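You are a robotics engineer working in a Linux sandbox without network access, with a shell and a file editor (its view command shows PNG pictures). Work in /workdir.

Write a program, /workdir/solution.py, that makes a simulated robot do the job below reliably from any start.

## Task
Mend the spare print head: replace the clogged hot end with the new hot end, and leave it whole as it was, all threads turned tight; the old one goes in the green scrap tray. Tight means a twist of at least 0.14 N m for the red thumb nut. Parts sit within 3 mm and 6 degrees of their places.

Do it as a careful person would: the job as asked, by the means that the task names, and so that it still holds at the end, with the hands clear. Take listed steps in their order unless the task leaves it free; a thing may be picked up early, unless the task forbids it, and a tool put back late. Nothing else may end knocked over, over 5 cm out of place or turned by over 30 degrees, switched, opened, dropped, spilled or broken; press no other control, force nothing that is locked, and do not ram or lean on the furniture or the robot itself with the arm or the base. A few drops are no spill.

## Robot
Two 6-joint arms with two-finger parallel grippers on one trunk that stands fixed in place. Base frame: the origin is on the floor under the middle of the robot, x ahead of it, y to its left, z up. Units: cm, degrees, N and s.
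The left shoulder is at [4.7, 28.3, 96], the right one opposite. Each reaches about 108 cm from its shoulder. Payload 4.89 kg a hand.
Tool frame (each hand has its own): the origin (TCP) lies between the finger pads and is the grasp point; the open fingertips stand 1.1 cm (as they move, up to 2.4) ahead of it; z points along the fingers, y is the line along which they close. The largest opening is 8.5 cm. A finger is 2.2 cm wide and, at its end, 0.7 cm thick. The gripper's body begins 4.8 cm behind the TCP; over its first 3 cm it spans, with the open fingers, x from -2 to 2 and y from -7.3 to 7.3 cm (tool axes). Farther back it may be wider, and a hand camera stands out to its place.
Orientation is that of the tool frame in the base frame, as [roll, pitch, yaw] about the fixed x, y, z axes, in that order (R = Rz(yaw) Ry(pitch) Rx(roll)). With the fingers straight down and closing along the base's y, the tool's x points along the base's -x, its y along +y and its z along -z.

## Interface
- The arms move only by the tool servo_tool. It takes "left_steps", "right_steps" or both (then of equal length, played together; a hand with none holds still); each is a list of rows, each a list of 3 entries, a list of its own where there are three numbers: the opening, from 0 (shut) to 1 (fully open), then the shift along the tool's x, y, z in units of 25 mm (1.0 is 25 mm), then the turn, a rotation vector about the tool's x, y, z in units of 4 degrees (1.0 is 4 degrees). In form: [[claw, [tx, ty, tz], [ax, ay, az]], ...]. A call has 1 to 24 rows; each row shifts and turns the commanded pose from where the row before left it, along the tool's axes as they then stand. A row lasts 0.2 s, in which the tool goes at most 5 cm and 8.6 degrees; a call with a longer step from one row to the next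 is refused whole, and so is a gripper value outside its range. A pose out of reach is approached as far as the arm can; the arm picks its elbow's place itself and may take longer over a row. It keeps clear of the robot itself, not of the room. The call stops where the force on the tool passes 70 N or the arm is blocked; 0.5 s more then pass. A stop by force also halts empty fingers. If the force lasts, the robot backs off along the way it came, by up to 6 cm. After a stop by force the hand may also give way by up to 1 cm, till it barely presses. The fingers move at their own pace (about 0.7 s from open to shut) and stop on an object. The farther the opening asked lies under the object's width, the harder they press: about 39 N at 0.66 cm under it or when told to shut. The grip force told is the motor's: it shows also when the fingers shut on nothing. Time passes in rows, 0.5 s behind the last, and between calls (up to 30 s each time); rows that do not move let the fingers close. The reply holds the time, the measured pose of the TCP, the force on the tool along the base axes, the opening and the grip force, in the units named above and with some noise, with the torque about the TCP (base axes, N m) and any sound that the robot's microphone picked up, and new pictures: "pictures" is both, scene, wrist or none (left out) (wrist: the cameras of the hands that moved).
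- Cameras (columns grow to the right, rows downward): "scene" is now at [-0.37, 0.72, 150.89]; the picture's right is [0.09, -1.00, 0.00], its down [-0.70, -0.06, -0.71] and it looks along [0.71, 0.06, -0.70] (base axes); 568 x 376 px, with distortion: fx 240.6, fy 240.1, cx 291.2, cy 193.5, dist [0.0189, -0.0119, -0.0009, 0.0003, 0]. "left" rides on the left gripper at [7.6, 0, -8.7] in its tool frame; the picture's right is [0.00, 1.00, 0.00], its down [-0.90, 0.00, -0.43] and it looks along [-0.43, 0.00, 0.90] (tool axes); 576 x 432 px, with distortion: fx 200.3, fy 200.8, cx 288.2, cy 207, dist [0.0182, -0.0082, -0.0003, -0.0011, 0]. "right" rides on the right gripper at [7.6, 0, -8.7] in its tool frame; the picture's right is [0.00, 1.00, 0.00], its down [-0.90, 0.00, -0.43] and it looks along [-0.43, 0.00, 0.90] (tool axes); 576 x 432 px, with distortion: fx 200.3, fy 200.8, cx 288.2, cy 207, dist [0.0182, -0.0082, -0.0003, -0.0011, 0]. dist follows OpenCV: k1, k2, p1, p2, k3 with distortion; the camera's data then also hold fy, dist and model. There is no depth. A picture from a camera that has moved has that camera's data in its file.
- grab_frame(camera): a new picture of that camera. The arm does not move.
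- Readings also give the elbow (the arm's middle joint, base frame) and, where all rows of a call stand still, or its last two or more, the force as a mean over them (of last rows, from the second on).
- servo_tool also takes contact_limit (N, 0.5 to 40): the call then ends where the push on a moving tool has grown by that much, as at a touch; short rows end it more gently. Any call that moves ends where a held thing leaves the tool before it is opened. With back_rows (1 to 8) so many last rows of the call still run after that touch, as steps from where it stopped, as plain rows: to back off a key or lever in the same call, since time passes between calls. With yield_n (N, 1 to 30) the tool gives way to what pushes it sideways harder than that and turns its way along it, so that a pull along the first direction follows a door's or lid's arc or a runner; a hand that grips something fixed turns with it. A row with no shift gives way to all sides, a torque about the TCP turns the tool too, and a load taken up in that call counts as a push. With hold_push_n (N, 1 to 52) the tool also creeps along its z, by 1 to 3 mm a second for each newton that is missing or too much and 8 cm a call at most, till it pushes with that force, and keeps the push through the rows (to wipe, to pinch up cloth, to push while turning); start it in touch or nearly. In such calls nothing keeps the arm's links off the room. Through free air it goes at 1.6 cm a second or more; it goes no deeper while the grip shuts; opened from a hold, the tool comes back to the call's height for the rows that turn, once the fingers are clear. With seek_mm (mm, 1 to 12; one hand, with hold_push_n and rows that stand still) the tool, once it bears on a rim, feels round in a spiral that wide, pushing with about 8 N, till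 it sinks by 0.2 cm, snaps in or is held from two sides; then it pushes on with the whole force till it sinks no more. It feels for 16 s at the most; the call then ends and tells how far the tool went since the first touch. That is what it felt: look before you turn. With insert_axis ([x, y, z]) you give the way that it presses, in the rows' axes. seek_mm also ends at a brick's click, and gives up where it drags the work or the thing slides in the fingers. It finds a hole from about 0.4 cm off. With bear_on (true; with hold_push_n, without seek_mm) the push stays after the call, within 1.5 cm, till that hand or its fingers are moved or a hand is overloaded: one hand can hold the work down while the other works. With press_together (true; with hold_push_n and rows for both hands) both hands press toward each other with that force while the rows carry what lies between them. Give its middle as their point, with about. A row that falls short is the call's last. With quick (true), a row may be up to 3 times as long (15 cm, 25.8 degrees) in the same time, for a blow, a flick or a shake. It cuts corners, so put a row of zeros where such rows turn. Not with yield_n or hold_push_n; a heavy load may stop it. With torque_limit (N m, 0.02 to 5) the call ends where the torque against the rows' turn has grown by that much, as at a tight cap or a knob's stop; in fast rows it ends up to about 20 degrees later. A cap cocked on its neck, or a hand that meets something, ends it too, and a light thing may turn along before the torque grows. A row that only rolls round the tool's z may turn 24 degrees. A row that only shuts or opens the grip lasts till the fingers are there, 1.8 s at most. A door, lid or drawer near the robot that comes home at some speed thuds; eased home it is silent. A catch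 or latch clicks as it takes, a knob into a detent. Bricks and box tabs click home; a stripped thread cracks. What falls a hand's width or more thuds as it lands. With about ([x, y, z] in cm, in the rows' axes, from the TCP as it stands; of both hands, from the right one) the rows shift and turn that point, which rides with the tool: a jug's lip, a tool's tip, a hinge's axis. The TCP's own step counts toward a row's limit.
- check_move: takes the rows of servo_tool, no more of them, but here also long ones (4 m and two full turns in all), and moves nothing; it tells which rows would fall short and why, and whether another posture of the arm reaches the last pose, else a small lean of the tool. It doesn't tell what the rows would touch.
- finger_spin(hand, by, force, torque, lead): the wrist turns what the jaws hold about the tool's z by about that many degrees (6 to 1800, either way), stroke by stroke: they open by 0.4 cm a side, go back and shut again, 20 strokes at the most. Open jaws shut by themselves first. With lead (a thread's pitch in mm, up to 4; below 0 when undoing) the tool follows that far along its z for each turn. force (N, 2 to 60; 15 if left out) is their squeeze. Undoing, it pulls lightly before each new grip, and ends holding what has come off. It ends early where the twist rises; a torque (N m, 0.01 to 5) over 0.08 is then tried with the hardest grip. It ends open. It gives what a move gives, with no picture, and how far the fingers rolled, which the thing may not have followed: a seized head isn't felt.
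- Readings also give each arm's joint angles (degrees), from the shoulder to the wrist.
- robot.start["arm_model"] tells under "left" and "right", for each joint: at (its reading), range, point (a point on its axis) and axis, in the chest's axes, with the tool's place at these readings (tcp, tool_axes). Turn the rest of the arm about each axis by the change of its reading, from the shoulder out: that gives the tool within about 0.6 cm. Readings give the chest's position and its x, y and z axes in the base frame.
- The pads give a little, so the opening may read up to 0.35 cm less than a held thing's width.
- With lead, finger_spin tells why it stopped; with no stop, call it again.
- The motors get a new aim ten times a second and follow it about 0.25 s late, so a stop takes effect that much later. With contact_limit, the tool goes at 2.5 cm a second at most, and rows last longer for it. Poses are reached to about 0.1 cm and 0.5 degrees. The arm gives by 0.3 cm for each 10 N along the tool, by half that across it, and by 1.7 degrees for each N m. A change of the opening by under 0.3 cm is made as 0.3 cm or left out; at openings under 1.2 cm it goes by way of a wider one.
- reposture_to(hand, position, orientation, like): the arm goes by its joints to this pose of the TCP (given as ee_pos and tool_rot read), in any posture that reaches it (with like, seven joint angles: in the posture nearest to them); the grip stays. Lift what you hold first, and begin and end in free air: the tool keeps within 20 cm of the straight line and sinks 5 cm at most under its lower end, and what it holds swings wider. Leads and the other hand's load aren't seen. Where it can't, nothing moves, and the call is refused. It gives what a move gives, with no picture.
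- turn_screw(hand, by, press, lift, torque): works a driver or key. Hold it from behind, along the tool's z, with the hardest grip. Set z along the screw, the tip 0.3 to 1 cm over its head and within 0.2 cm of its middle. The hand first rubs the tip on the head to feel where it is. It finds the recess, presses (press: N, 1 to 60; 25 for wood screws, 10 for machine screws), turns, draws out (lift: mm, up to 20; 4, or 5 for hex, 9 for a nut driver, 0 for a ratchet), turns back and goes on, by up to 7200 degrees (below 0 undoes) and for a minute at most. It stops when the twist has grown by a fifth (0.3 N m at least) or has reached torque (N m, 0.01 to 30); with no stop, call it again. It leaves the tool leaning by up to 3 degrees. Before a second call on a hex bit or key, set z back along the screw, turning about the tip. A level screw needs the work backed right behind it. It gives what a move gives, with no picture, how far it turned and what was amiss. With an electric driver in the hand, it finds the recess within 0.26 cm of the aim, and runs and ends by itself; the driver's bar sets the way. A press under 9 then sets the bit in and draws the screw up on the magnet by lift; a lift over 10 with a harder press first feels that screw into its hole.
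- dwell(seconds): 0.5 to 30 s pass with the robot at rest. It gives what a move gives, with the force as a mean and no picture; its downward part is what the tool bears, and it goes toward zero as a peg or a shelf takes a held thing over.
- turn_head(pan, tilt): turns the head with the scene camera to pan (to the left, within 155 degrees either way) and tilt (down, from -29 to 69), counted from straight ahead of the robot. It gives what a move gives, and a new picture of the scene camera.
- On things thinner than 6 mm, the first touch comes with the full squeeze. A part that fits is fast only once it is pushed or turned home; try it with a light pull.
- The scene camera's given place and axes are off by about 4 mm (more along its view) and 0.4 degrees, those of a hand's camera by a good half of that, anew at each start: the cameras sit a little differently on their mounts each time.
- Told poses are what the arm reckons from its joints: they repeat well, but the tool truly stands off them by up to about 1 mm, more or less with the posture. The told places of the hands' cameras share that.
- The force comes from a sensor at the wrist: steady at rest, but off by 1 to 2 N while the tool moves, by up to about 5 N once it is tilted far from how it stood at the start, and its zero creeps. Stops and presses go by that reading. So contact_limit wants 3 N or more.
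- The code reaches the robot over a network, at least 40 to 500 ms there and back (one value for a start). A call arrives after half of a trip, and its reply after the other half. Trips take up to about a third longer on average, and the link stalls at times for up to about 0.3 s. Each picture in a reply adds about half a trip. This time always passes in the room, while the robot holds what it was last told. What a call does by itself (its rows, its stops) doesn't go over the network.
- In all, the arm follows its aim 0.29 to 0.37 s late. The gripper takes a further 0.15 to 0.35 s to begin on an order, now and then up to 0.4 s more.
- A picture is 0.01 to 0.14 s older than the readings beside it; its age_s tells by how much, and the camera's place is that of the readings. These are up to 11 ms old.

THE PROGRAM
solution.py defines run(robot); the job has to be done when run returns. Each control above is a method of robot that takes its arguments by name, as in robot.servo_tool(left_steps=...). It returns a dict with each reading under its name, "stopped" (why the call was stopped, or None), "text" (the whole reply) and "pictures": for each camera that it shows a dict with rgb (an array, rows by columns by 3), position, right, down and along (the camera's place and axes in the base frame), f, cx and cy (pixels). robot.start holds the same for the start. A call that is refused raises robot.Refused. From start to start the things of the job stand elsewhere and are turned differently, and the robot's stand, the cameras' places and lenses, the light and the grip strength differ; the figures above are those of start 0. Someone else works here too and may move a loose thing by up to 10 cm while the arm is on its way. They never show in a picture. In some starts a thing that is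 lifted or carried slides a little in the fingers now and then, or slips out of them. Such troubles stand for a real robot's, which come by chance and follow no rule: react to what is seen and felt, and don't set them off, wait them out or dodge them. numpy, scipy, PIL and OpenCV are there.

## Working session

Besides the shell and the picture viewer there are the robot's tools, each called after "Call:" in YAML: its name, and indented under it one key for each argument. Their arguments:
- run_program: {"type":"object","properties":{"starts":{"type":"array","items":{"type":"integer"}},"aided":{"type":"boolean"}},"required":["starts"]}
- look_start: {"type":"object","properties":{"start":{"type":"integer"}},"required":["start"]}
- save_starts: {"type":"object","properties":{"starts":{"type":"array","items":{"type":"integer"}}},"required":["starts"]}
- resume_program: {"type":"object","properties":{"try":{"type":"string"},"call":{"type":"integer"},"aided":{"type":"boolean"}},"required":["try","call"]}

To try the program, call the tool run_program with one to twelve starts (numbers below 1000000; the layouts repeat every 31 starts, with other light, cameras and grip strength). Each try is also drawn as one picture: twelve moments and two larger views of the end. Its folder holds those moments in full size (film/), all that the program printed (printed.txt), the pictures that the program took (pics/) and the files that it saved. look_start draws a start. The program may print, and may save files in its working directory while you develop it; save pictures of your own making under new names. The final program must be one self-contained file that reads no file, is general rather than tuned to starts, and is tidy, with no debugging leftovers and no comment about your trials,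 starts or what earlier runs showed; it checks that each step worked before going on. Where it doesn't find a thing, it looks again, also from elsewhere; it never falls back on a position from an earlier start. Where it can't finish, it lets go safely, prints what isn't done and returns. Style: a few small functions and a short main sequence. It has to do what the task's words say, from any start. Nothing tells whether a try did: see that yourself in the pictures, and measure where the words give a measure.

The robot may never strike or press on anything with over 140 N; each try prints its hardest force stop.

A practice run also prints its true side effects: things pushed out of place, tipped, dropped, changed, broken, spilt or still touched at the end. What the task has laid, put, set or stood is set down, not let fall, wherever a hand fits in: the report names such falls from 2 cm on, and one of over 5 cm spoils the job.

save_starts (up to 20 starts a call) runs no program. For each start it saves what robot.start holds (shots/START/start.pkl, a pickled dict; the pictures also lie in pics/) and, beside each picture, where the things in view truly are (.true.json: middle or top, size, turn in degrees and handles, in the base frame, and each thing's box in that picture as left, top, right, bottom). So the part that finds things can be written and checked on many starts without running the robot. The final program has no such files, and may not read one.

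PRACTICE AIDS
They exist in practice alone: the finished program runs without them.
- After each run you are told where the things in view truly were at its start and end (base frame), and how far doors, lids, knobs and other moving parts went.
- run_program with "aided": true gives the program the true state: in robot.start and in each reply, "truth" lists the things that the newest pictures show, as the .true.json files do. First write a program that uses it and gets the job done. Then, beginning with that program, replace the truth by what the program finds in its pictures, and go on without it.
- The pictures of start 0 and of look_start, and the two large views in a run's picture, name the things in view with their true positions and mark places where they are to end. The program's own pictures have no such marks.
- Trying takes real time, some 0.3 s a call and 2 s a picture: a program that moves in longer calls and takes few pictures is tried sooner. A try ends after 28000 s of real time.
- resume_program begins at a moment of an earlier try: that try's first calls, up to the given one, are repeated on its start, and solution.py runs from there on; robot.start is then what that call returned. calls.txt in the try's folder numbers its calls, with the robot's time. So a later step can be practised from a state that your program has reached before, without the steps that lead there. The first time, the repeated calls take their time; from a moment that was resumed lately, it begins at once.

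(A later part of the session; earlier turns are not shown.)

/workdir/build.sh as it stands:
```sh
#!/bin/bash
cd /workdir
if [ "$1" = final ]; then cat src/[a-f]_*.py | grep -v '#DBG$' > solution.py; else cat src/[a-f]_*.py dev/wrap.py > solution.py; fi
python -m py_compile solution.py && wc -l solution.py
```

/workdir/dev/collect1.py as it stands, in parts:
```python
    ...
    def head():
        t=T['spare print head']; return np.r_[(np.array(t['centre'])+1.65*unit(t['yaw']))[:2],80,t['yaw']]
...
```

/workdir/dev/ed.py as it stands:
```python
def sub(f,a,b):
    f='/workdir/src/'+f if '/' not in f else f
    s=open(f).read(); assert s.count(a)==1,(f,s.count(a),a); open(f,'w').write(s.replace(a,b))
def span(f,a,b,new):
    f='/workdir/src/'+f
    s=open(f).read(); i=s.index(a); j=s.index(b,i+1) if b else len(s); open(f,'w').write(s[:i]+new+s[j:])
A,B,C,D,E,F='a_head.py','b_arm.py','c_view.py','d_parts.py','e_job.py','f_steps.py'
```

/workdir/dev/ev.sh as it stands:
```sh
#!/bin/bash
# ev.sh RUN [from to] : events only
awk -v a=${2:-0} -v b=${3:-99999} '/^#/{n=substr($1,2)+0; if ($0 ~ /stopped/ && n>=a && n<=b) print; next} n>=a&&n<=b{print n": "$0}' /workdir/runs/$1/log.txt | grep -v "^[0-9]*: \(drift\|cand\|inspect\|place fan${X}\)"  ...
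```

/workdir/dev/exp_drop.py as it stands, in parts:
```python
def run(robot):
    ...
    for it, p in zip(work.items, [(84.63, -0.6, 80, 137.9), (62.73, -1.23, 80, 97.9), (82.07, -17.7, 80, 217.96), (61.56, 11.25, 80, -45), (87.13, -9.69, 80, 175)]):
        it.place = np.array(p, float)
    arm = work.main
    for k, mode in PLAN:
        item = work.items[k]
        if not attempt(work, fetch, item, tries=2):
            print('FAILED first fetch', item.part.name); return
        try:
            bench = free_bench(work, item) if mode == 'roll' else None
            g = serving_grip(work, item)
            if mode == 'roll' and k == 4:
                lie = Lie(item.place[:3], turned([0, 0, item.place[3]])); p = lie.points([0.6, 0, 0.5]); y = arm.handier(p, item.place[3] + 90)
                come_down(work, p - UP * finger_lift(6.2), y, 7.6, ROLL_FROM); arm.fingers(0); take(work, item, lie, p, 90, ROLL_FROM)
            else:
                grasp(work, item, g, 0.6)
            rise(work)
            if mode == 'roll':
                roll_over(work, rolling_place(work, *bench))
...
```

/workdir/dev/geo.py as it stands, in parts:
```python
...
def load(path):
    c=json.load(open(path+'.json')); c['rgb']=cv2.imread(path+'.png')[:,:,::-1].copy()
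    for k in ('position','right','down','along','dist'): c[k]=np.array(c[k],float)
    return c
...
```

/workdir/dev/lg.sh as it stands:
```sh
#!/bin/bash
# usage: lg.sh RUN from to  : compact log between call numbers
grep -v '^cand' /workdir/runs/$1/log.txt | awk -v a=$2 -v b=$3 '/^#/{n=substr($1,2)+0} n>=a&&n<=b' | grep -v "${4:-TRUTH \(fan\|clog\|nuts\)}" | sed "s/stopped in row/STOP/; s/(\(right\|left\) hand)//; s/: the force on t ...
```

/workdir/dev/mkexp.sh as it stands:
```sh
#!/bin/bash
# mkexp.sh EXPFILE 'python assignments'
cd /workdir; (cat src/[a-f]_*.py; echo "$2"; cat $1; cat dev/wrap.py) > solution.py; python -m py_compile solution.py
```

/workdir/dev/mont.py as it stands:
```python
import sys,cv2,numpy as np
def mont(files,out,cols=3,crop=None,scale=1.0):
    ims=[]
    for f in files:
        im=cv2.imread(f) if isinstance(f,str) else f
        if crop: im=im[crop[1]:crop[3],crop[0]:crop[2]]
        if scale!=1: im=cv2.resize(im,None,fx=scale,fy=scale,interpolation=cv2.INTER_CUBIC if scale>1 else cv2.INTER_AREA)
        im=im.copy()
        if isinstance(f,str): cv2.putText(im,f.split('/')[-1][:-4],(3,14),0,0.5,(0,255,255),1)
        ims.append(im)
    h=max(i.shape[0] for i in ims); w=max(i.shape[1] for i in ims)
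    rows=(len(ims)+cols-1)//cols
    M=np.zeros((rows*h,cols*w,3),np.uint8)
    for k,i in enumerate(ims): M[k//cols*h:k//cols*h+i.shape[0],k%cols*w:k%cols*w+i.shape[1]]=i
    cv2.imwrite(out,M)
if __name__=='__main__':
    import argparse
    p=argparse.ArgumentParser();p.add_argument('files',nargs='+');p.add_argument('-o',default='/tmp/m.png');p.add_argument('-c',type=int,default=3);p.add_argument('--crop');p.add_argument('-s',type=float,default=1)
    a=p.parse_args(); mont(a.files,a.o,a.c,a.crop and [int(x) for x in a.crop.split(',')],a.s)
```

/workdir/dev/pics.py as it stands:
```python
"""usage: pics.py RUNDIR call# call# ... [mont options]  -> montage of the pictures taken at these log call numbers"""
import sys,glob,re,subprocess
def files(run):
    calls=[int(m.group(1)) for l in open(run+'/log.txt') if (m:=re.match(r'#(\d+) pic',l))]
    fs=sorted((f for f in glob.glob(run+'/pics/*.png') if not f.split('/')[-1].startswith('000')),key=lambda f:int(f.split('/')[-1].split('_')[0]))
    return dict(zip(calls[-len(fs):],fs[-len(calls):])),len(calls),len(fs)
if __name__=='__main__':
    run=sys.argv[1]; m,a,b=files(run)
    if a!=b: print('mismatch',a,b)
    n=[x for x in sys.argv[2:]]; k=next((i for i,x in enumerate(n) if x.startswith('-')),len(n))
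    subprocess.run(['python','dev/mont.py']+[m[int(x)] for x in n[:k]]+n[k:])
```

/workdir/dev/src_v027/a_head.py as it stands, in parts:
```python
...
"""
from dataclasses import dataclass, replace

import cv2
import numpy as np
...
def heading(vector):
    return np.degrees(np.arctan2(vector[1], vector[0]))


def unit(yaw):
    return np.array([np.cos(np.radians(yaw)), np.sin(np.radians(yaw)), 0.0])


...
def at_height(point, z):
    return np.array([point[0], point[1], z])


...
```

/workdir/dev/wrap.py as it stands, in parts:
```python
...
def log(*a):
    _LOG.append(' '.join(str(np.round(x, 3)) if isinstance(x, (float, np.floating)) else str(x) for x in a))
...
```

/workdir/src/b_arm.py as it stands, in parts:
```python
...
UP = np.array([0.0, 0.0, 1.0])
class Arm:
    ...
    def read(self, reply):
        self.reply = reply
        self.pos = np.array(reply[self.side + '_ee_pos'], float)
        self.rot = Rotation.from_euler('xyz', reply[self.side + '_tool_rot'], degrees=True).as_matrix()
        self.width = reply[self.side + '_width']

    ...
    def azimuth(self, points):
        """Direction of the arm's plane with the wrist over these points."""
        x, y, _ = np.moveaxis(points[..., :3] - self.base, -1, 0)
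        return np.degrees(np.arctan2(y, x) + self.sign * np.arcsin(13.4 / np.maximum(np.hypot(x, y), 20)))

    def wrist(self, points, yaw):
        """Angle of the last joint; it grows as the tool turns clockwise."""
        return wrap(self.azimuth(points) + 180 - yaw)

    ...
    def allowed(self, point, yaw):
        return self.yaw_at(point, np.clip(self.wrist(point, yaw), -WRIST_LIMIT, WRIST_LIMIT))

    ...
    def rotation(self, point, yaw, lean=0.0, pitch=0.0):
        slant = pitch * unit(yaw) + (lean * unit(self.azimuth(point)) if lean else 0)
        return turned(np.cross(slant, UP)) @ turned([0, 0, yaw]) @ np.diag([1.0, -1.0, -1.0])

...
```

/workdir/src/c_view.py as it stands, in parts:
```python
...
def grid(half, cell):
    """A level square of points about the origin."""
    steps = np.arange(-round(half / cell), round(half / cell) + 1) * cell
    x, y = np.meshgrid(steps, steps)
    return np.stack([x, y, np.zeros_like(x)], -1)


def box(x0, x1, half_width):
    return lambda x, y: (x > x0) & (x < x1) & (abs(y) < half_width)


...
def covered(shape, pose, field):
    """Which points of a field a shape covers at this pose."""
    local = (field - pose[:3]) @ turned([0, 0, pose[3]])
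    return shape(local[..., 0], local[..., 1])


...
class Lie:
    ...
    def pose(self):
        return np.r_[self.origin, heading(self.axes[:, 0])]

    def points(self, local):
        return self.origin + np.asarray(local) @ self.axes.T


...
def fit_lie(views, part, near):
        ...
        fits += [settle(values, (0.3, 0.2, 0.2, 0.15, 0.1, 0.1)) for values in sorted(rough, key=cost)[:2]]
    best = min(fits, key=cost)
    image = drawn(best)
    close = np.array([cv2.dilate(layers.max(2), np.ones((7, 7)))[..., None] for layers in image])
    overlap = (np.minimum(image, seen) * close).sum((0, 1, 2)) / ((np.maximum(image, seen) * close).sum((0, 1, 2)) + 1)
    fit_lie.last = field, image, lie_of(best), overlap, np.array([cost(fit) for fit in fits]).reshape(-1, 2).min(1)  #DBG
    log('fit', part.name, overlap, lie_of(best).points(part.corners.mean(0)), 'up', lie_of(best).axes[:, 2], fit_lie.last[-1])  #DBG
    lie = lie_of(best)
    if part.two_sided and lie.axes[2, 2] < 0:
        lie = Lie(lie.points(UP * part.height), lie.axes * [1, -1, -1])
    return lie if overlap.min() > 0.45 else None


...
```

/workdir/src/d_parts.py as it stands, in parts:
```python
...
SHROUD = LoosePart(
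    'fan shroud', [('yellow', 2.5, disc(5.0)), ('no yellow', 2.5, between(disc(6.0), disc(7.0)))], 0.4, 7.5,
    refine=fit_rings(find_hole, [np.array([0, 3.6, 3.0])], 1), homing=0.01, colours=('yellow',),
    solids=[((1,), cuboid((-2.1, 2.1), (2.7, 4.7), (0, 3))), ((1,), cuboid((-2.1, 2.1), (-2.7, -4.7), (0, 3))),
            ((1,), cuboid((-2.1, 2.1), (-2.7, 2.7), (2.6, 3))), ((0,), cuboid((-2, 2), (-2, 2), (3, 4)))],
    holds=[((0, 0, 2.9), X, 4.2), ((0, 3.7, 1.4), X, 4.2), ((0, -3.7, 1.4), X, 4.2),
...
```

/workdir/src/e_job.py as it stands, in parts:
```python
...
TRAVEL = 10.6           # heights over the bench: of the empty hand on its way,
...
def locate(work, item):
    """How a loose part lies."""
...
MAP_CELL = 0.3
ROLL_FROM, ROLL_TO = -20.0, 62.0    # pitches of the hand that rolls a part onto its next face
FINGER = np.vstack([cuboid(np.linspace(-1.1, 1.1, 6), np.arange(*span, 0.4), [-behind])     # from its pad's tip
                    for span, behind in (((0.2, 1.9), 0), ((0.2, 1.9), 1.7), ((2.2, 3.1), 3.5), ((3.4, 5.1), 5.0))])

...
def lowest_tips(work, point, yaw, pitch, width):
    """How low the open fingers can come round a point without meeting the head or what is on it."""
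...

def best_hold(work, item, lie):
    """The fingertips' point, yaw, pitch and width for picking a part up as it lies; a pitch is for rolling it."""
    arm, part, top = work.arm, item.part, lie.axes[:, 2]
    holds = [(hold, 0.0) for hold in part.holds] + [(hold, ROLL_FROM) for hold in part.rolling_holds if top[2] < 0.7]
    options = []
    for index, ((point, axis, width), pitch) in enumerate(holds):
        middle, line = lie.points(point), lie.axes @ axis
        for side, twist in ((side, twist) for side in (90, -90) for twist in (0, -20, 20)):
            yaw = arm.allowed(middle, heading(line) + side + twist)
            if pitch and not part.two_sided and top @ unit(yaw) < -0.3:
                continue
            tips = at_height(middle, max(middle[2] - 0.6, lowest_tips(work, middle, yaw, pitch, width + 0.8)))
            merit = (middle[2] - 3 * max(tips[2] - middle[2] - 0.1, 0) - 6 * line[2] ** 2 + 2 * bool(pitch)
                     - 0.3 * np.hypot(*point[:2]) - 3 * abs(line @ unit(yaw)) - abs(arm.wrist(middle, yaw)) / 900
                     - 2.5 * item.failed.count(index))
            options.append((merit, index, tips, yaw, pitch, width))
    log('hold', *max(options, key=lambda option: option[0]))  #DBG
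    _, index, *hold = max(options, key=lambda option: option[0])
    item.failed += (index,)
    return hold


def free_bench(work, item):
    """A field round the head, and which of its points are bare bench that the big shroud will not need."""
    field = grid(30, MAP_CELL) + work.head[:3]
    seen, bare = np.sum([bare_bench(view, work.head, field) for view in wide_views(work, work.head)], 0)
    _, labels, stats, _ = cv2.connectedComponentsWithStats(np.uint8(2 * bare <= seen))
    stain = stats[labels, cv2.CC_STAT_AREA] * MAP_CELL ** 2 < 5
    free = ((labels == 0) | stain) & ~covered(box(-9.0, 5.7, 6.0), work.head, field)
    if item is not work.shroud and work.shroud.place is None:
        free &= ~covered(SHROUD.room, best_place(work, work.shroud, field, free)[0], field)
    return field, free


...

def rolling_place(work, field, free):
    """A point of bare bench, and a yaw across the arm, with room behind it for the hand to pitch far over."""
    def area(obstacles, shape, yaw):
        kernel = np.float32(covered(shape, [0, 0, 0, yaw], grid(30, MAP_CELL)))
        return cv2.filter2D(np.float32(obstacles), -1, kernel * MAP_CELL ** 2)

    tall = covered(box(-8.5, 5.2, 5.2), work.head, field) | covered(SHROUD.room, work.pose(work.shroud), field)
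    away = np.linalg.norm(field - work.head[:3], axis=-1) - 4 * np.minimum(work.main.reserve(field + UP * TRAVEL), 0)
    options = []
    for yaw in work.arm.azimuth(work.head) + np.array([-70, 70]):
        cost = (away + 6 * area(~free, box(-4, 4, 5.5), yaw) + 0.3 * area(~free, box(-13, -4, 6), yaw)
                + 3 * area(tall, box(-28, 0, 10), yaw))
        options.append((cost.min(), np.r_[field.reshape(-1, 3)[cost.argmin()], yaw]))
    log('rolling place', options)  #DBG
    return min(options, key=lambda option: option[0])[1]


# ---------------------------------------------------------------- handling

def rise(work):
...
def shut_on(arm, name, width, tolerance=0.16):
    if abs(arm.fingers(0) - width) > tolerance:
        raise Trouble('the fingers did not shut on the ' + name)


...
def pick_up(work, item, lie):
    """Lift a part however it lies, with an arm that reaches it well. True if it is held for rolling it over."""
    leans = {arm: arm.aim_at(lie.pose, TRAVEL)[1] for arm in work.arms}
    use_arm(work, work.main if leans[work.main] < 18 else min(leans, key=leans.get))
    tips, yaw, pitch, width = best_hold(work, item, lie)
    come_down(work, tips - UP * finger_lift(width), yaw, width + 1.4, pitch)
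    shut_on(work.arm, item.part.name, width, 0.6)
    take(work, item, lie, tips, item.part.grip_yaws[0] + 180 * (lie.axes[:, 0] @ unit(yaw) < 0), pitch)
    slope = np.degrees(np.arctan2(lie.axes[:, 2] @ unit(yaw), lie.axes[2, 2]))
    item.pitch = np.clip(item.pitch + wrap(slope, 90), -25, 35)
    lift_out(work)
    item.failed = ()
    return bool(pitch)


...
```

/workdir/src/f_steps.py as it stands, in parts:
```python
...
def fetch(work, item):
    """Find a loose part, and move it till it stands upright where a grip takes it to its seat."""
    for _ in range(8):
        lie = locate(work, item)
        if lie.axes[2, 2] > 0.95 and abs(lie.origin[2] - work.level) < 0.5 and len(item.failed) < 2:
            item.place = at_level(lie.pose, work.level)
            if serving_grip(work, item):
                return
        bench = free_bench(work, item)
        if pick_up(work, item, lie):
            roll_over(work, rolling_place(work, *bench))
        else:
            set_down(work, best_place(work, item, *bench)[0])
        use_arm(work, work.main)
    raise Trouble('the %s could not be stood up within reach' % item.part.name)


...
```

View /workdir/runs/034_start0/film.png

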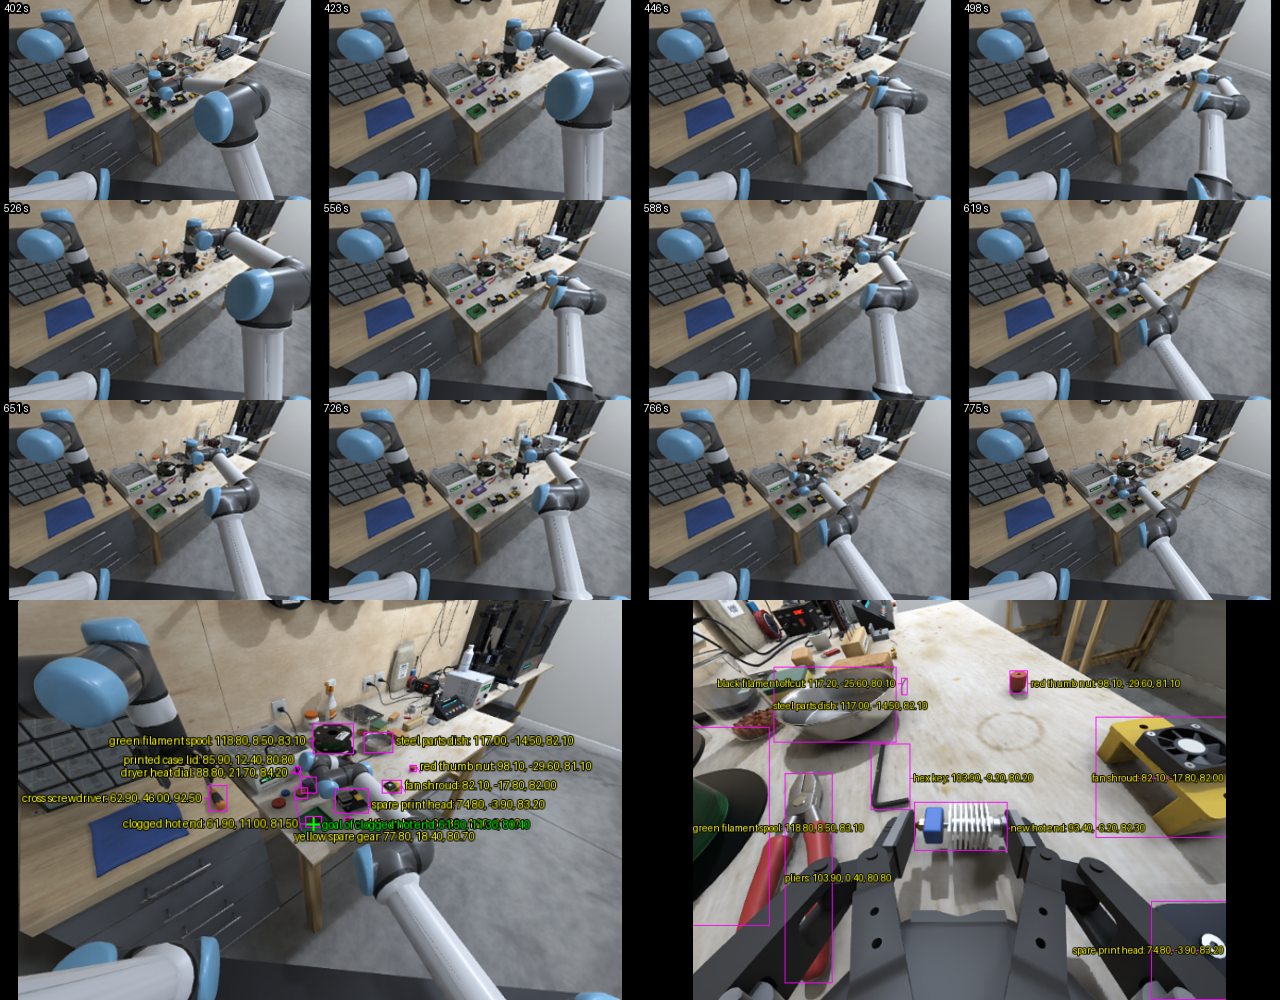

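```bash
cd /workdir && dev/lg.sh 034_start0 114 118 | cut -c1-220;  dev/lg.sh 034_start0 148 153 | cut -c1-170; dev/ev.sh 034_start0 153 205 | grep -v 'T new' | cut -c1-150
```

```text
#114 t602.7 r n12  [94.01, -3.25, 89.53] [-170.5, -61.4, -59.0] j6 -112.1 w 6.19 F [1.8, -1.4, -3.1] Mz -0.1  ['right hand out of reach, approached as far as the arm can: row 12 (row 12: joint 3 at it
   TRUTH new hot end ((95.1, -21.3, 88.3), -1.0, 90) -> ((94.9, -4.2, 88.6), 40.0, 9)
#115 t604.2 r n14 cl3.5} [93.93, -3.28, 88.1] [-170.0, -62.0, -59.4] j6 -112.5 w 6.19 F [1.5, -0.8, -2.8] Mz -0.1  ["right hand out of reach, approached as far as the arm can: row 4 (row 4: the arm wo
   TRUTH new hot end ((94.9, -4.2, 88.6), 40.0, 9) -> ((94.8, -4.2, 87.2), 40.0, 8)
#116 t609.8 r n24 cl3.5} [93.94, -3.28, 88.12] [-170.0, -62.0, -59.4] j6 -112.5 w 6.19 F [1.6, -0.9, -2.9] Mz -0.1  aim [ 0.02  0.01 -2.86]
#117 t615.3 r n24 cl3.5} [93.94, -3.28, 88.12] [-170.0, -62.0, -59.4] j6 -112.5 w 6.19 F [1.3, -0.8, -2.6] Mz -0.09  aim [ 0.03  0.05 -2.84]
#118 t617.9 r n9 cl3.5} [93.94, -3.28, 88.12] [-170.0, -62.0, -59.4] j6 -112.5 w 6.19 F [1.3, -0.8, -2.7] Mz -0.09  aim [ 0.01  0.03 -1.06]
lower False 5.761
TROUBLE the new hot end found nothing to stand on
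STEP fetch new hot end
#148 pic right
drift [ 0.01 -0.03  0.03] aim [-0.   -0.   -0.01]
hold 83.11 6 [87.7  -9.27 81.5 ] 66.916 -20.0 6.2
#149 t666.6 r n19  [87.62, -8.67, 91.0] [171.0, 13.3, 65.7] j6 131.3 w 8.01 F [-0.4, 0.6, -0.9] Mz 0.01  aim [-0.04  0.06 -0.07]
#150 t671.6 r n21 cl3.5} [87.66, -8.74, 83.56] [171.0, 13.4, 65.8] j6 131.2 w 8.01 F [-0.4, 0.4, -1.0] Mz 0.01  aim [-0.08  0.13  0.06]
#151 t673.8 r n1  [87.66, -8.74, 83.58] [171.0, 13.3, 65.8] j6 131.2 w 5.49 F [-0.2, 0.4, -1.2] Mz -0.01  aim [ 0.    0.   -0.02]
   TRUTH new hot end ((87.7, -9.4, 81.2), -21.0, 90) -> ((88.1, -9.6, 81.2), -23.0, 90)
TROUBLE the fingers did not shut on the new hot end
STEP fetch new hot end
#152 t675.2 r n1  [87.66, -8.74, 83.58] [171.0, 13.3, 65.8] j6 131.2 w 6.33 F [-0.1, 0.4, -1.2] Mz -0.01  aim [ 0.    0.   -0.02]
#153 t676.7 r n4  [87.59, -8.72, 90.58] [171.0, 13.3, 65.8] j6 131.2 w 6.33 F [0.3, -0.3, -1.3] Mz -0.03  aim [ 0.07 -0.02 -0.  ]
161: fit new hot end [0.86 0.77] [88.53 -9.72 81.45] up [-0.41 -0.91 0.02] [26.78 10.08 27.25 32.2 ]
169: hold 81.428 1 [87.5 -9.25 80.87] 155.523 0.0 2.4
174: place new hot end 30.888 [ 91.41 -17.67 80. 287.97] (0, 0)
#177 t717.3 r n17 cl3.5} [91.38, -17.75, 83.25] [179.8, -0.3, 107.8] j6 79.3 w 2.2 F [0.1, 0.1, -0.2] Mz 0.01 STOP
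177: lower True 0.233
187: fit new hot end [0.86 0.79] [ 91.7 -18.86 81.35] up [-0.95 -0.32 0.06] [26.49 10.68 25.75 61.59]
195: hold 83.157 6 [ 91.54 -18.35 80.75] 198.494 -20.0 6.2
200: rolling place [((51.020933783027175), ([ 94.71, -3.87, 80. , -52.03])), ((54.807243255564465), ([ 98.01, -11.67, 80. , 87.97]))]
205: T spare print head ((74.8, -3.9, 83.2), -61.0, 2)
205: lower False 0.727
205: TROUBLE the new hot end found nothing to stand on
```

```bash
cd /workdir && grep -h '^#11[45] \|^#20[1-5] ' runs/034_start0/log.txt | cut -c1-520; python - <<'EOF'
import pickle
s=pickle.load(open('/workdir/shots/0/start.pkl','rb'))
m=s['arm_model']['right']
print({k:v for k,v in m.items() if k!='joints'})
for j in m.get('joints',[]): print(j)
EOF
```

```text
#114 t602.7 r n12  [94.01, -3.25, 89.53] [-170.5, -61.4, -59.0] j6 -112.1 w 6.19 F [1.8, -1.4, -3.1] Mz -0.1  ['right hand out of reach, approached as far as the arm can: row 12 (row 12: joint 3 at its end (1 is at the shoulder); short by 0.6 cm and 2.0 degrees)']aim [0.06 0.62 0.02]
#115 t604.2 r n14 {'contact_limit': 3.5} [93.93, -3.28, 88.1] [-170.0, -62.0, -59.4] j6 -112.5 w 6.19 F [1.5, -0.8, -2.8] Mz -0.1  ["right hand out of reach, approached as far as the arm can: row 4 (row 4: the arm would meet the robot's body; short by 0.3 cm and 0.0 degrees)"]aim [ 0.08  0.03 -4.74]
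#201 t759.0 r n17  [93.79, -4.09, 89.5] [-158.9, -57.3, -75.3] j6 -99.6 w 6.19 F [1.2, -0.8, -3.6] Mz -0.09  ['right hand out of reach, approached as far as the arm can: row 16 (row 16: joint 3 at its end (1 is at the shoulder); short by 0.7 cm and 4.0 degrees)']aim [ 0.51  1.51 -0.09]
#202 t760.4 r n14 {'contact_limit': 3.5} [93.59, -4.16, 88.59] [-159.9, -58.1, -74.9] j6 -98.8 w 6.19 F [1.4, -0.8, -3.8] Mz -0.12  ['right hand out of reach, approached as far as the arm can: row 3 (row 3: joint 3 at its end (1 is at the shoulder); short by 0.5 cm and 1.0 degrees)']aim [ 0.2   0.07 -5.08]
#203 t766.2 r n24 {'contact_limit': 3.5} [93.18, -4.51, 86.08] [-162.5, -59.8, -73.2] j6 -98.4 w 6.19 F [1.1, -1.0, -3.2] Mz -0.06  aim [ 0.49  0.38 -0.37]
#204 t771.7 r n24 {'contact_limit': 3.5} [92.78, -4.86, 83.49] [-165.2, -61.1, -71.4] j6 -97.8 w 6.19 F [1.2, -0.8, -3.0] Mz -0.09  aim [ 0.5   0.4  -0.29]
#205 t774.8 r n11 {'contact_limit': 3.5} [92.63, -5.07, 83.24] [-164.9, -62.1, -72.2] j6 -97.0 w 6.19 F [1.6, -0.8, -3.8] Mz -0.14  aim [ 0.2   0.25 -1.07]
{'at': [-4.38, 10.12, 0.0, 83.03, 93.18, 89.99, -4.4], 'range': [[-170.0, 170.0], [-95.0, 112.0], [0.0, 0.0], [2.0, 164.0], [-66.0, 273.0], [-170.0, 170.0], [-175.0, 175.0]], 'point': [[6.0, -42.0, 0.0], [7.05, -28.24, 0.0], [7.05, -28.24, 0.0], [13.5, -41.87, 41.84], [52.53, -44.86, 39.68], [53.5, -32.2, 39.68], [63.47, -32.96, 29.69]], 'axis': [[0.0, 0.0, 1.0], [0.0764, 0.9971, 0.0], [0.0, 0.0, 0.0], [0.0764, 0.9971, 0.0], [-0.0764, -0.9971, 0.0], [-0.9971, 0.0764, -0.0005], [0.0005, 0.0002, -1.0]], 'slides': [False, False, False, False, False, False, False], 'tcp': [63.48, -32.96, 15.48], 'tool_axes': [[-1.0, -0.0002, -0.0005], [-0.0002, 1.0, 0.0002], [0.0005, 0.0002, -1.0]]}
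```

```bash
cd /workdir && python - <<'EOF'
exec(open('/workdir/dev/ed.py').read())
sub(E,"ROLL_FROM, ROLL_TO = -20.0, 62.0","ROLL_FROM, ROLL_TO = -22.0, 56.0")
sub(E,"(((0.2, 1.9), 0), ((0.2, 1.9), 1.7),","(((0.2, 1.1), 0), ((0.2, 1.9), 1.2),")
span(E,"            tips = at_height(middle, max(middle[2] - 0.6","            options.append((merit, index",'''            raised = max(lowest_tips(work, middle, yaw, pitch, width + 0.8) - (middle[2] - 0.6), 0)
            merit = (middle[2] - 6 * line[2] ** 2 + (2 - 6 * raised if pitch else -2 * raised)
                     - 0.3 * np.hypot(*point[:2]) - 3 * abs(line @ unit(yaw)) - abs(arm.wrist(middle, yaw)) / 900
                     - 2.5 * item.failed.count(index))
            tips = middle + UP * (raised - 0.6)
''')
span(E,"def rolling_place","# -----",'''def rolling_place(work, field, free):
    """A pose on bare bench at which the hand can pitch far over to its arm's own side."""
    arm = work.arm
    yaw = arm.azimuth(work.head) - 72 * arm.sign

    def area(obstacles, shape):
        kernel = np.float32(covered(shape, [0, 0, 0, yaw], grid(30, MAP_CELL)))
        return cv2.filter2D(np.float32(obstacles), -1, kernel * MAP_CELL ** 2)

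    tall = covered(box(-8.5, 5.2, 5.2), work.head, field) | covered(SHROUD.room, work.pose(work.shroud), field)
    reserve = np.minimum(arm.reserve(field + UP * TRAVEL, arm.rotation(None, yaw, 0, ROLL_TO)[:, 2]) - 3,
                         work.main.reserve(field + UP * TRAVEL))
    cost = (6 * area(~free, box(-4, 4, 5.5)) + 0.3 * area(~free, box(-12, -4, 6)) + area(tall, box(-28, -2, 9))
            + np.linalg.norm(field - work.head[:3], axis=-1) - 5 * np.minimum(reserve, 0))
    log('rolling place', field.reshape(-1, 3)[cost.argmin()], yaw, cost.min())  #DBG
    return np.r_[field.reshape(-1, 3)[cost.argmin()], yaw]


''')
sub(C,"""    if part.two_sided and lie.axes[2, 2] < 0:""","""    hover = lie.points(part.corners)[:, 2].min() - near[2]
    lie.origin[2] -= hover if hover < 0.35 else 0
    if part.two_sided and lie.axes[2, 2] < 0:""")
sub(F,"    for _ in range(8):\n        lie = locate(work, item)","    bench = None\n    for _ in range(8):\n        lie = locate(work, item)")
sub(F,"        bench = free_bench(work, item)\n","        bench = bench or free_bench(work, item)\n")
EOF
dev/mkexp.sh dev/exp_drop.py "SEED=1; PLAN=[(4,'roll'),(2,'roll'),(2,'drop'),(0,'drop'),(4,'drop'),(0,'drop'),(2,'drop')]"
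```

```text
(no output)
```

Call:
resume_program:
  try: "runs/032_start0"
  call: 199
  aided: true

```text
start 0: the program ran to its end; ended at 1214 s after 461 calls; force stops 0; side effects: none; picture: runs/035_start0/film.png
truly, at the start (base frame, cm): spare print head middle [74.9, -3.9, 83.0], turned -62.0 degrees; new hot end middle [87.7, -9.8, 81.1], turned 175.0 degrees; fan shroud middle [75.7, -5.4, 83.6], turned -62.0 degrees; red thumb nut middle [72.5, -7.1, 85.7], turned -62.0 degrees; red thumb nut middle [78.8, -3.7, 85.7], turned -62.0 degrees; clogged hot end middle [75.9, -5.9, 83.0], turned -62.0 degrees; green scrap tray top [61.5, 11.3, 80.4], turned -45.0 degrees; cross screwdriver middle [62.9, 46.0, 92.5], turned 39.0 degrees; green scrap tray middle [61.5, 11.3, 81.1], turned -45.0 degrees; red spare gear middle [70.7, 26.2, 80.7], turned -5.0 degrees; blue spare gear middle [77.1, 24.7, 80.7], turned -25.0 degrees; yellow spare gear middle [77.8, 18.4, 80.7], turned -45.0 degrees; yellow filament offcut middle [77.9, 29.9, 80.1], turned -37.0 degrees; dryer heat dial middle [88.8, 21.7, 84.2], turned to 0.0 degrees (shut 0.0, open 240.0); wiping cloth middle [45.5, 62.2, 91.3], its own corners [[28.5, 62.5, 91.3], [44.6, 45.6, 91.4], [61.7, 61.8, 91.3], [45.6, 78.6, 91.3]], 100% lying open; printed case lid middle [85.9, 12.4, 80.8], turned -41.0 degrees
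truly, at the end (base frame, cm): spare print head middle [74.6, -3.9, 83.0], turned -61.0 degrees; new hot end middle [93.8, -23.1, 81.1], turned 179.0 degrees; fan shroud middle [83.6, -16.2, 82.0], turned 118.0 degrees; red thumb nut middle [62.8, -1.2, 81.1], turned -29.0 degrees; red thumb nut middle [97.4, -15.9, 81.1], turned 126.0 degrees; clogged hot end middle [61.9, 11.0, 81.5], turned -45.0 degrees; green scrap tray top [61.5, 11.3, 80.4], turned -45.0 degrees; hex key middle [103.9, -9.2, 80.2], turned 130.0 degrees; pliers middle [103.9, 0.4, 80.8], turned -37.0 degrees; half printed block middle [96.5, 9.5, 80.6], turned -17.0 degrees; printed case lid middle [85.9, 12.7, 80.8], turned -40.0 degrees; cross screwdriver middle [62.9, 46.0, 92.5], turned 39.0 degrees; white calibration cube middle [101.1, 10.6, 81.0], turned -37.0 degrees; steel parts dish middle [117.0, -14.5, 82.1], turned -45.0 degrees; wiping cloth middle [45.5, 62.2, 91.3], its own corners [[28.5, 62.5, 91.3], [44.6, 45.6, 91.4], [61.7, 61.8, 91.3], [45.6, 78.6, 91.3]], 100% lying open; dryer start button middle [93.9, 17.6, 84.5], slid to -0.0 (shut 0.0, open 0.2)
truly, parts that move: dryer heat dial turns from 0 (shut) to 240 (open) degrees: 0 at the start, 0 to 0 on the way, 0 at the end; dryer start button slides from 0 (shut) to 2 (open) mm: -0 at the start, -0 to -0 on the way, -0 at the end
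seed 1
new hot end roll True calls 29 65 truth ((94.4, -27.4, 81.1), 179.0, 0) place [ 95.14 -27.36  80.   179.95]
fan shroud roll True calls 92 126 truth ((81.6, -15.8, 82.0), -62.0, 0) place [ 81.6  -15.78  80.   -62.22]
fan shroud drop True calls 141 215 truth ((84.6, -16.5, 82.0), -62.0, 0) place [ 84.54 -16.45  80.   117.57]
thumb nut drop True calls 230 266 truth None place [ 97.15 -15.87  80.   287.99]
new hot end drop True calls 281 321 truth ((93.8, -23.1, 81.1), 179.0, 0) place [  94.55  -23.09   80.   -179.21]
thumb nut drop True calls 336 392 truth None place [ 97.35 -15.82  80.   287.76]
fan shroud drop True calls 407 461 truth ((83.6, -16.2, 82.0), 118.0, 0) place [ 83.58 -16.1   80.   117.56]
calls 461 time 1214.0 cpu 30
```

```bash
cd /workdir; rm -rf dev/src_v035; cp -r src dev/src_v035; dev/ev.sh 035_start0 141 461 | grep ': \(fit\|hold\|lower\|THROWN\|TROUBLE\)' | sed 's/\] \[[^]]*\]$/]/' | cut -c1-110; dev/mkexp.sh dev/exp_drop.py "SEED=None; PLAN=[(k,'drop') for k in (2,0,4,2,1,4,2,0,4,2,1,4)]"
```

```text
141: THROWN fan shroud drop
149: fit fan shroud [0.92] [89.84 4.34 81.59] up [-0.04 -0.02 -1. ]
157: hold 84.268 10 [87. 1.87 82.92] 115.644 -22.0 2.0
165: lower True 0.028
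177: fit fan shroud [0.83] [88.97 -9.09 82.01] up [0.01 1. 0.01]
177: hold 83.845 9 [ 85.26 -10.7 82.51] 89.645 -22.0 2.0
185: lower True 0.109
197: fit fan shroud [0.87] [88.97 -9.71 82.31] up [0. 0. 1.]
197: hold 82.903 0 [88.97 -9.71 82.31] 184.044 0.0 4.2
205: lower True -0.021
215: fit fan shroud [0.85] [ 84.55 -16.48 82.32] up [ 0. -0.01 1. ]
223: fit thumb nut [0.83] [89.37 -3.13 80.89] up [-0.05 0.01 1. ]
230: THROWN thumb nut drop
238: fit thumb nut [0.82] [71.1 -5.04 82.8 ] up [ 0.01 0.99 -0.12]
246: hold 84.614 7 [71.1 -4.58 82.15] 89.614 -22.0 2.2
254: lower True -0.037
266: fit thumb nut [0.85] [ 97.15 -15.89 80.88] up [-0. -0.03 1. ]
274: fit new hot end [0.89 0.77] [ 93.88 -27.27 81.31] up [ 0.02 0.06 -1. ]
281: THROWN new hot end drop
293: fit new hot end [0.86 0.79] [84.89 -7.26 81.37] up [-1. -0.04 -0.01]
301: hold 83.016 6 [84.87 -6.73 80.68] 182.422 -22.0 6.2
309: lower True 0.1
321: fit new hot end [0.89 0.77] [ 93.33 -23.03 81.33] up [ 0.08 -0.07 -0.99]
329: fit thumb nut [0.85] [ 97.15 -15.9 80.9 ] up [ 0.01 -0.03 1. ]
336: THROWN thumb nut drop
344: fit thumb nut [0.87] [76.22 -4.54 83.5 ] up [ 0.27 0.18 -0.95]
352: hold 84.872 10 [76.35 -4.46 82.45] 34.415 -22.0 2.2
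360: lower True 0.12
372: fit thumb nut [0.91] [ 97.58 -15.72 81.05] up [0.01 1. 0. ]
372: hold 83.021 7 [ 97.58 -15.25 80.55] 89.68 -22.0 2.2
380: lower True 0.079
392: fit thumb nut [0.85] [ 97.35 -15.85 80.88] up [ 0. -0.03 1. ]
400: fit fan shroud [0.85] [ 84.51 -16.47 82.31] up [-0. 0.01 1. ]
407: THROWN fan shroud drop
415: fit fan shroud [0.86] [80.81 0.81 83.09] up [ 0.79 -0.61 0.02]
423: hold 85.336 10 [77.43 -0.86 84.32] 322.153 -22.0 2.0
431: lower True -0.229
443: fit fan shroud [0.86] [88.69 -7.39 82.3 ] up [ 0.01 -0.01 1. ]
443: hold 82.93 0 [88.69 -7.39 82.35] 177.386 0.0 4.2
451: lower True 0.069
461: fit fan shroud [0.85] [ 83.59 -16.11 82.31] up [ 0.01 -0. 1. ]
```

Call:
resume_program:
  try: "runs/032_start0"
  call: 199
  aided: true

```text
start 0: the program ran to its end; ended at 1323 s after 557 calls; force stops 0; side effects: ph nut1 is still touched; picture: runs/036_start0/film.png
truly, at the start (base frame, cm): spare print head middle [74.9, -3.9, 83.0], turned -62.0 degrees; new hot end middle [87.7, -9.8, 81.1], turned 175.0 degrees; fan shroud middle [75.7, -5.4, 83.6], turned -62.0 degrees; red thumb nut middle [72.5, -7.1, 85.7], turned -62.0 degrees; red thumb nut middle [78.8, -3.7, 85.7], turned -62.0 degrees; clogged hot end middle [75.9, -5.9, 83.0], turned -62.0 degrees; green scrap tray top [61.5, 11.3, 80.4], turned -45.0 degrees; cross screwdriver middle [62.9, 46.0, 92.5], turned 39.0 degrees; green scrap tray middle [61.5, 11.3, 81.1], turned -45.0 degrees; red spare gear middle [70.7, 26.2, 80.7], turned -5.0 degrees; blue spare gear middle [77.1, 24.7, 80.7], turned -25.0 degrees; yellow spare gear middle [77.8, 18.4, 80.7], turned -45.0 degrees; yellow filament offcut middle [77.9, 29.9, 80.1], turned -37.0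 degrees; dryer heat dial middle [88.8, 21.7, 84.2], turned to 0.0 degrees (shut 0.0, open 240.0); wiping cloth middle [45.5, 62.2, 91.3], its own corners [[28.5, 62.5, 91.3], [44.6, 45.6, 91.4], [61.7, 61.8, 91.3], [45.6, 78.6, 91.3]], 100% lying open; printed case lid middle [85.9, 12.4, 80.8], turned -41.0 degrees
truly, at the end (base frame, cm): spare print head middle [74.7, -3.9, 83.0], turned -60.0 degrees; new hot end middle [81.0, -19.3, 81.1], turned -52.0 degrees; fan shroud middle [88.8, -6.8, 82.0], turned -89.0 degrees; red thumb nut middle [94.4, -22.4, 81.1], turned -108.0 degrees; red thumb nut middle [79.6, 0.9, 81.1], turned 129.0 degrees; clogged hot end middle [61.9, 11.0, 81.5], turned -45.0 degrees; green scrap tray top [61.5, 11.3, 80.4], turned -45.0 degrees; printed case lid middle [85.9, 12.4, 80.8], turned -41.0 degrees; yellow spare gear middle [77.8, 18.4, 80.7], turned -45.0 degrees; half printed block middle [96.5, 9.5, 80.6], turned -17.0 degrees; green scrap tray middle [61.5, 11.3, 81.1], turned -45.0 degrees; dryer heat dial middle [88.8, 21.7, 84.2], turned to 0.0 degrees (shut 0.0, open 240.0); white calibration cube middle [101.1, 10.6, 81.0], turned -37.0 degrees; blue spare gear middle [77.1, 24.7, 80.7], turned -25.0 degrees; red spare gear middle [70.7, 26.2, 80.7], turned -5.0 degrees; green calibration cube middle [104.6, 13.5, 81.0], turned -12.0 degrees
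truly, parts that move: dryer heat dial turns from 0 (shut) to 240 (open) degrees: 0 at the start, 0 to 0 on the way, 0 at the end; dryer start button slides from 0 (shut) to 2 (open) mm: -0 at the start, -0 to -0 on the way, -0 at the end
seed 4474
fan shroud drop True calls 17 35 truth ((90.1, -6.3, 82.0), 86.0, 0) place [ 90.14  -6.31  80.   -93.3 ]
thumb nut drop True calls 50 104 truth None place [ 86.62 -16.44  80.   179.95]
new hot end drop True calls 167 175 truth ((84.8, 0.0, 81.1), 70.0, 0) place [84.47 -0.59 80.   67.91]
fetch: the fingers did not shut on the fan shroud
fan shroud drop True calls 216 273 truth ((88.8, -9.1, 82.0), -93.0, 0) place [ 88.78  -9.09  80.   -93.42]
fetch: the fingers met something on their way down
thumb nut drop True calls 288 361 truth None place [ 94.36 -22.37  80.   -35.77]
new hot end drop True calls 376 410 truth ((81.0, -19.3, 81.1), -52.0, 0) place [ 80.61 -18.91  80.   -52.63]
fan shroud drop True calls 425 481 truth ((88.8, -6.8, 82.0), -89.0, 0) place [ 88.75  -6.76  80.   -89.06]
fetch: the fingers did not shut on the thumb nut
fetch: the fingers did not shut on the thumb nut
fetch: the fingers did not shut on the thumb nut
thumb nut drop False calls 496 557 truth None place [ 79.55   0.86  82.22 142.41]
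calls 557 time 1323.2 cpu 37
```

```bash
cd /workdir && dev/ev.sh 036_start0 216 250 | cut -c1-130 | grep -v 'place\|STEP'; echo; dev/ev.sh 036_start0 288 330 | cut -c1-150| grep -v 'place\|STEP'; echo; dev/ev.sh 036_start0 496 560 | cut -c1-150| grep -v 'place\|STEP'; dev/lg.sh 036_start0 513 517 | cut -c1-130;  python dev/pics.py runs/036_start0 500 502 504 -c 3
```

```text
216: THROWN fan shroud drop
224: fit fan shroud [0.79] [75.63 -1.06 84.69] up [ 0.25 -0.03 0.97] [ 48.32 956.3 584.22 182.05]
232: hold 82.63 0 [75.77 -1.08 85.25] 266.944 0.0 4.2
235: T fan shroud ((76.2, -1.1, 84.6), 170.0, 41)
235: TROUBLE the fingers did not shut on the fan shroud
236: T spare print head ((74.7, -3.9, 83.0), -60.0, 0)
236: T fan shroud ((76.3, -1.3, 84.1), 70.0, 92)
237: T fan shroud ((76.2, -1.3, 84.0), 95.0, 90)
245: fit fan shroud [0.65] [76.52 -0.85 83.37] up [ 1. 0.05 -0.08] [1159.36 890.02 594.71 168.19]

288: THROWN thumb nut drop
296: fit thumb nut [0.86] [75.7 -5.64 83.12] up [-0.82 0.56 -0.06] [250.53 51.97 256.9 52.01]
304: hold 84.022 7 [75.31 -5.38 82.49] 165.726 -22.0 2.2
#306 t911.7 r n17 cl3.5} [74.47, -5.16, 85.42] [-179.7, 22.1, 165.8] j6 34.7 w 3.64 F [1.5, -0.7, -1.7] Mz 0.02 STOP
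306: TROUBLE the fingers met something on their way down
307: T spare print head ((74.6, -3.9, 83.0), -60.0, 0)
315: fit thumb nut [0.86] [75.72 -5.65 83.09] up [-0.83 0.56 -0.06] [246.31 57.25 257.35 57.61]
323: hold 83.021 6 [75.58 -5.56 82.48] 235.778 0.0 2.2
326: TRUTH nuts [((75.7, -5.6, 83.0), -123.0, 90), ((86.7, -16.5, 81.1), 36.0, 0)]
327: TRUTH nuts [((75.7, -5.6, 83.9), -123.0, 90), ((86.7, -16.5, 81.1), 36.0, 0)]
328: TRUTH nuts [((75.7, -5.6, 88.4), -123.0, 90), ((86.7, -16.5, 81.1), 36.0, 0)]
329: TRUTH nuts [((78.5, -15.8, 88.4), -72.0, 90), ((86.7, -16.5, 81.1), 36.0, 0)]
330: TRUTH nuts [((78.5, -15.8, 82.2), -72.0, 90), ((86.7, -16.5, 81.1), 36.0, 0)]

496: THROWN thumb nut drop
504: fit thumb nut [0.8] [79.51 0.94 81.35] up [ 0.04 0.05 -1. ] [ 92.14 196.28 76.34 196.27]
512: hold 77.497 4 [79.53 0.96 81.95] 205.047 0.0 2.2
515: TRUTH nuts [((94.4, -22.4, 81.1), -108.0, 0), ((79.6, 0.9, 81.1), 128.0, 180)]
515: TROUBLE the fingers did not shut on the thumb nut
516: TRUTH given False []
525: fit thumb nut [0.82] [79.52 0.88 81.31] up [ 0. 0.01 -1. ] [ 80.12 177.4 61.34 177.61]
533: hold 77.333 3 [79.52 0.89 81.95] 211.82 0.0 2.2
536: TRUTH given True [{'name': 'spare print head', 'centre': [74.7, -3.9, 83.0], 'size': [13.7, 10.4,
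536: TROUBLE the fingers did not shut on the thumb nut
546: fit thumb nut [0.81] [79.55 0.87 81.36] up [-0. 0.01 -1. ] [ 86.66 184.84 70.34 184.62]
554: hold 77.344 1 [79.54 0.88 81.95] 202.403 0.0 2.2
557: TRUTH nuts [((94.4, -22.4, 81.1), -108.0, 0), ((79.6, 0.9, 81.1), 129.0, 180)]
557: TROUBLE the fingers did not shut on the thumb nut
#513 t1255.7 r n13  [79.54, 0.95, 90.6] [-179.7, -0.1, -155.0] j6 -3.7 w 3.64 F [-0.1, 0.1, -0.3] Mz 0.0  aim [-0.01  0.01  0.  ]
#514 t1260.0 r n18 cl3.5} [79.59, 0.89, 84.25] [-179.9, -0.1, -155.0] j6 -3.8 w 3.64 F [0.6, -0.1, -0.2] Mz 0.01  aim [-0.06  0.07
#515 t1261.4 r n1  [79.59, 0.89, 84.26] [-179.9, -0.1, -155.0] j6 -3.8 w 1.36 F [0.8, -0.2, -0.2] Mz 0.0  aim [-0.03  0.04  0.04]
TROUBLE the fingers did not shut on the thumb nut
STEP fetch thumb nut
#516 t1262.8 r n1  [79.59, 0.89, 84.26] [-179.9, -0.1, -155.0] j6 -3.8 w 2.24 F [0.5, -0.2, -0.2] Mz 0.01  aim [-0.03  0.04  0.04]
   TRUTH given False []
#517 t1264.3 r n4  [79.54, 0.91, 90.59] [-179.9, -0.1, -155.0] j6 -3.8 w 2.24 F [0.2, 0.1, -1.1] Mz -0.02  aim [0.02 0.02 0.05]
```

View /tmp/m.png

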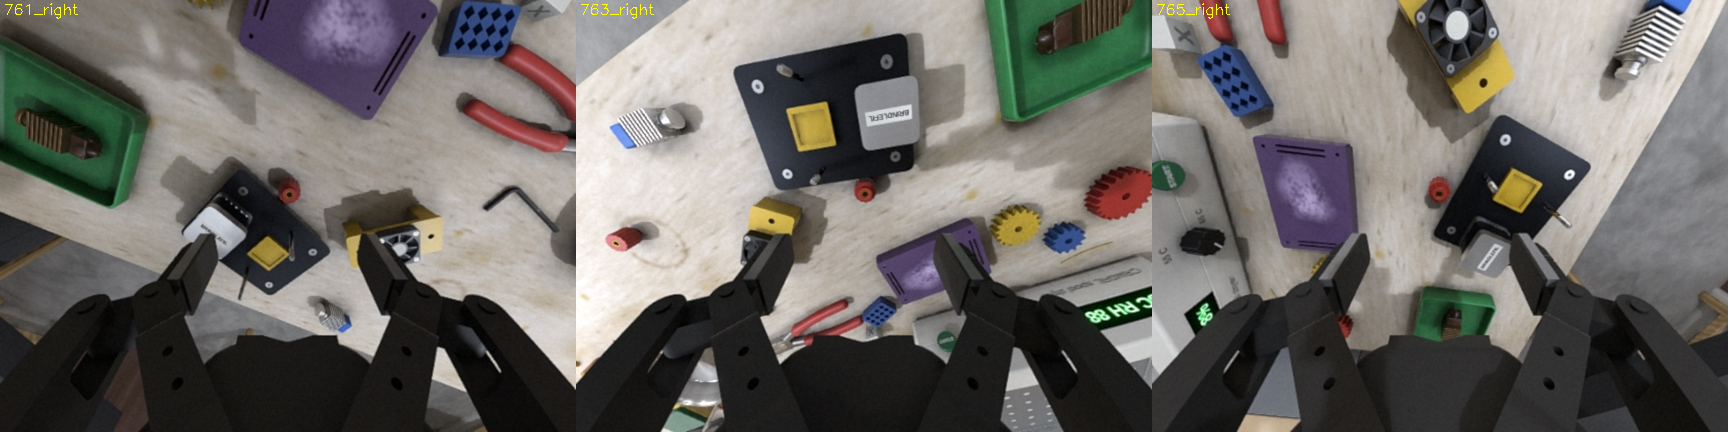

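```bash
cd /workdir && python - <<'EOF'
exec(open('/workdir/dev/ed.py').read())
span(E,"def best_hold","def free_bench",'''def best_hold(work, item, lie):
    """The fingertips' point, yaw, pitch and width for picking a part up as it lies; a pitch is for rolling it."""
    arm, part, top = work.arm, item.part, lie.axes[:, 2]
    holds = [(hold, 0.0) for hold in part.holds] + [(hold, ROLL_FROM) for hold in part.rolling_holds if top[2] < 0.7]
    options = []
    for index, ((point, axis, width), pitch) in enumerate(holds):
        middle, line = lie.points(point), lie.axes @ axis
        for side, twist, shift in product((90, -90), (0, -15, 15), (0, -0.5, 0.5)):
            yaw = arm.allowed(middle, heading(line) + side + twist)
            if pitch and not part.two_sided and top @ unit(yaw) < -0.3:
                continue
            tips = middle + shift * unit(yaw) - 0.6 * UP
            raised = max(lowest_tips(work, tips, yaw, pitch, width + 0.8) - tips[2], 0)
            merit = (middle[2] - 6 * line[2] ** 2 + (2 - 6 * raised if pitch else -2 * raised)
                     - 0.3 * np.hypot(*point[:2]) - 3 * abs(line @ unit(yaw)) - 2 * abs(shift)
                     - abs(arm.wrist(middle, yaw)) / 900 - 2.5 * item.failed.count(index))
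            options.append((merit, index, tips + UP * raised, yaw, pitch, width))
    log('hold', *max(options, key=lambda option: option[0]))  #DBG
    _, index, *hold = max(options, key=lambda option: option[0])
    item.failed += (index,)
    return hold


''')
sub(A,"from dataclasses import dataclass, replace\n","from dataclasses import dataclass, replace\nfrom itertools import product\n")
sub(E,"shut_on(work.arm, item.part.name, width, 0.6)","shut_on(work.arm, item.part.name, width, 0.95)")
EOF
./build.sh
```

```text
1414 solution.py
```

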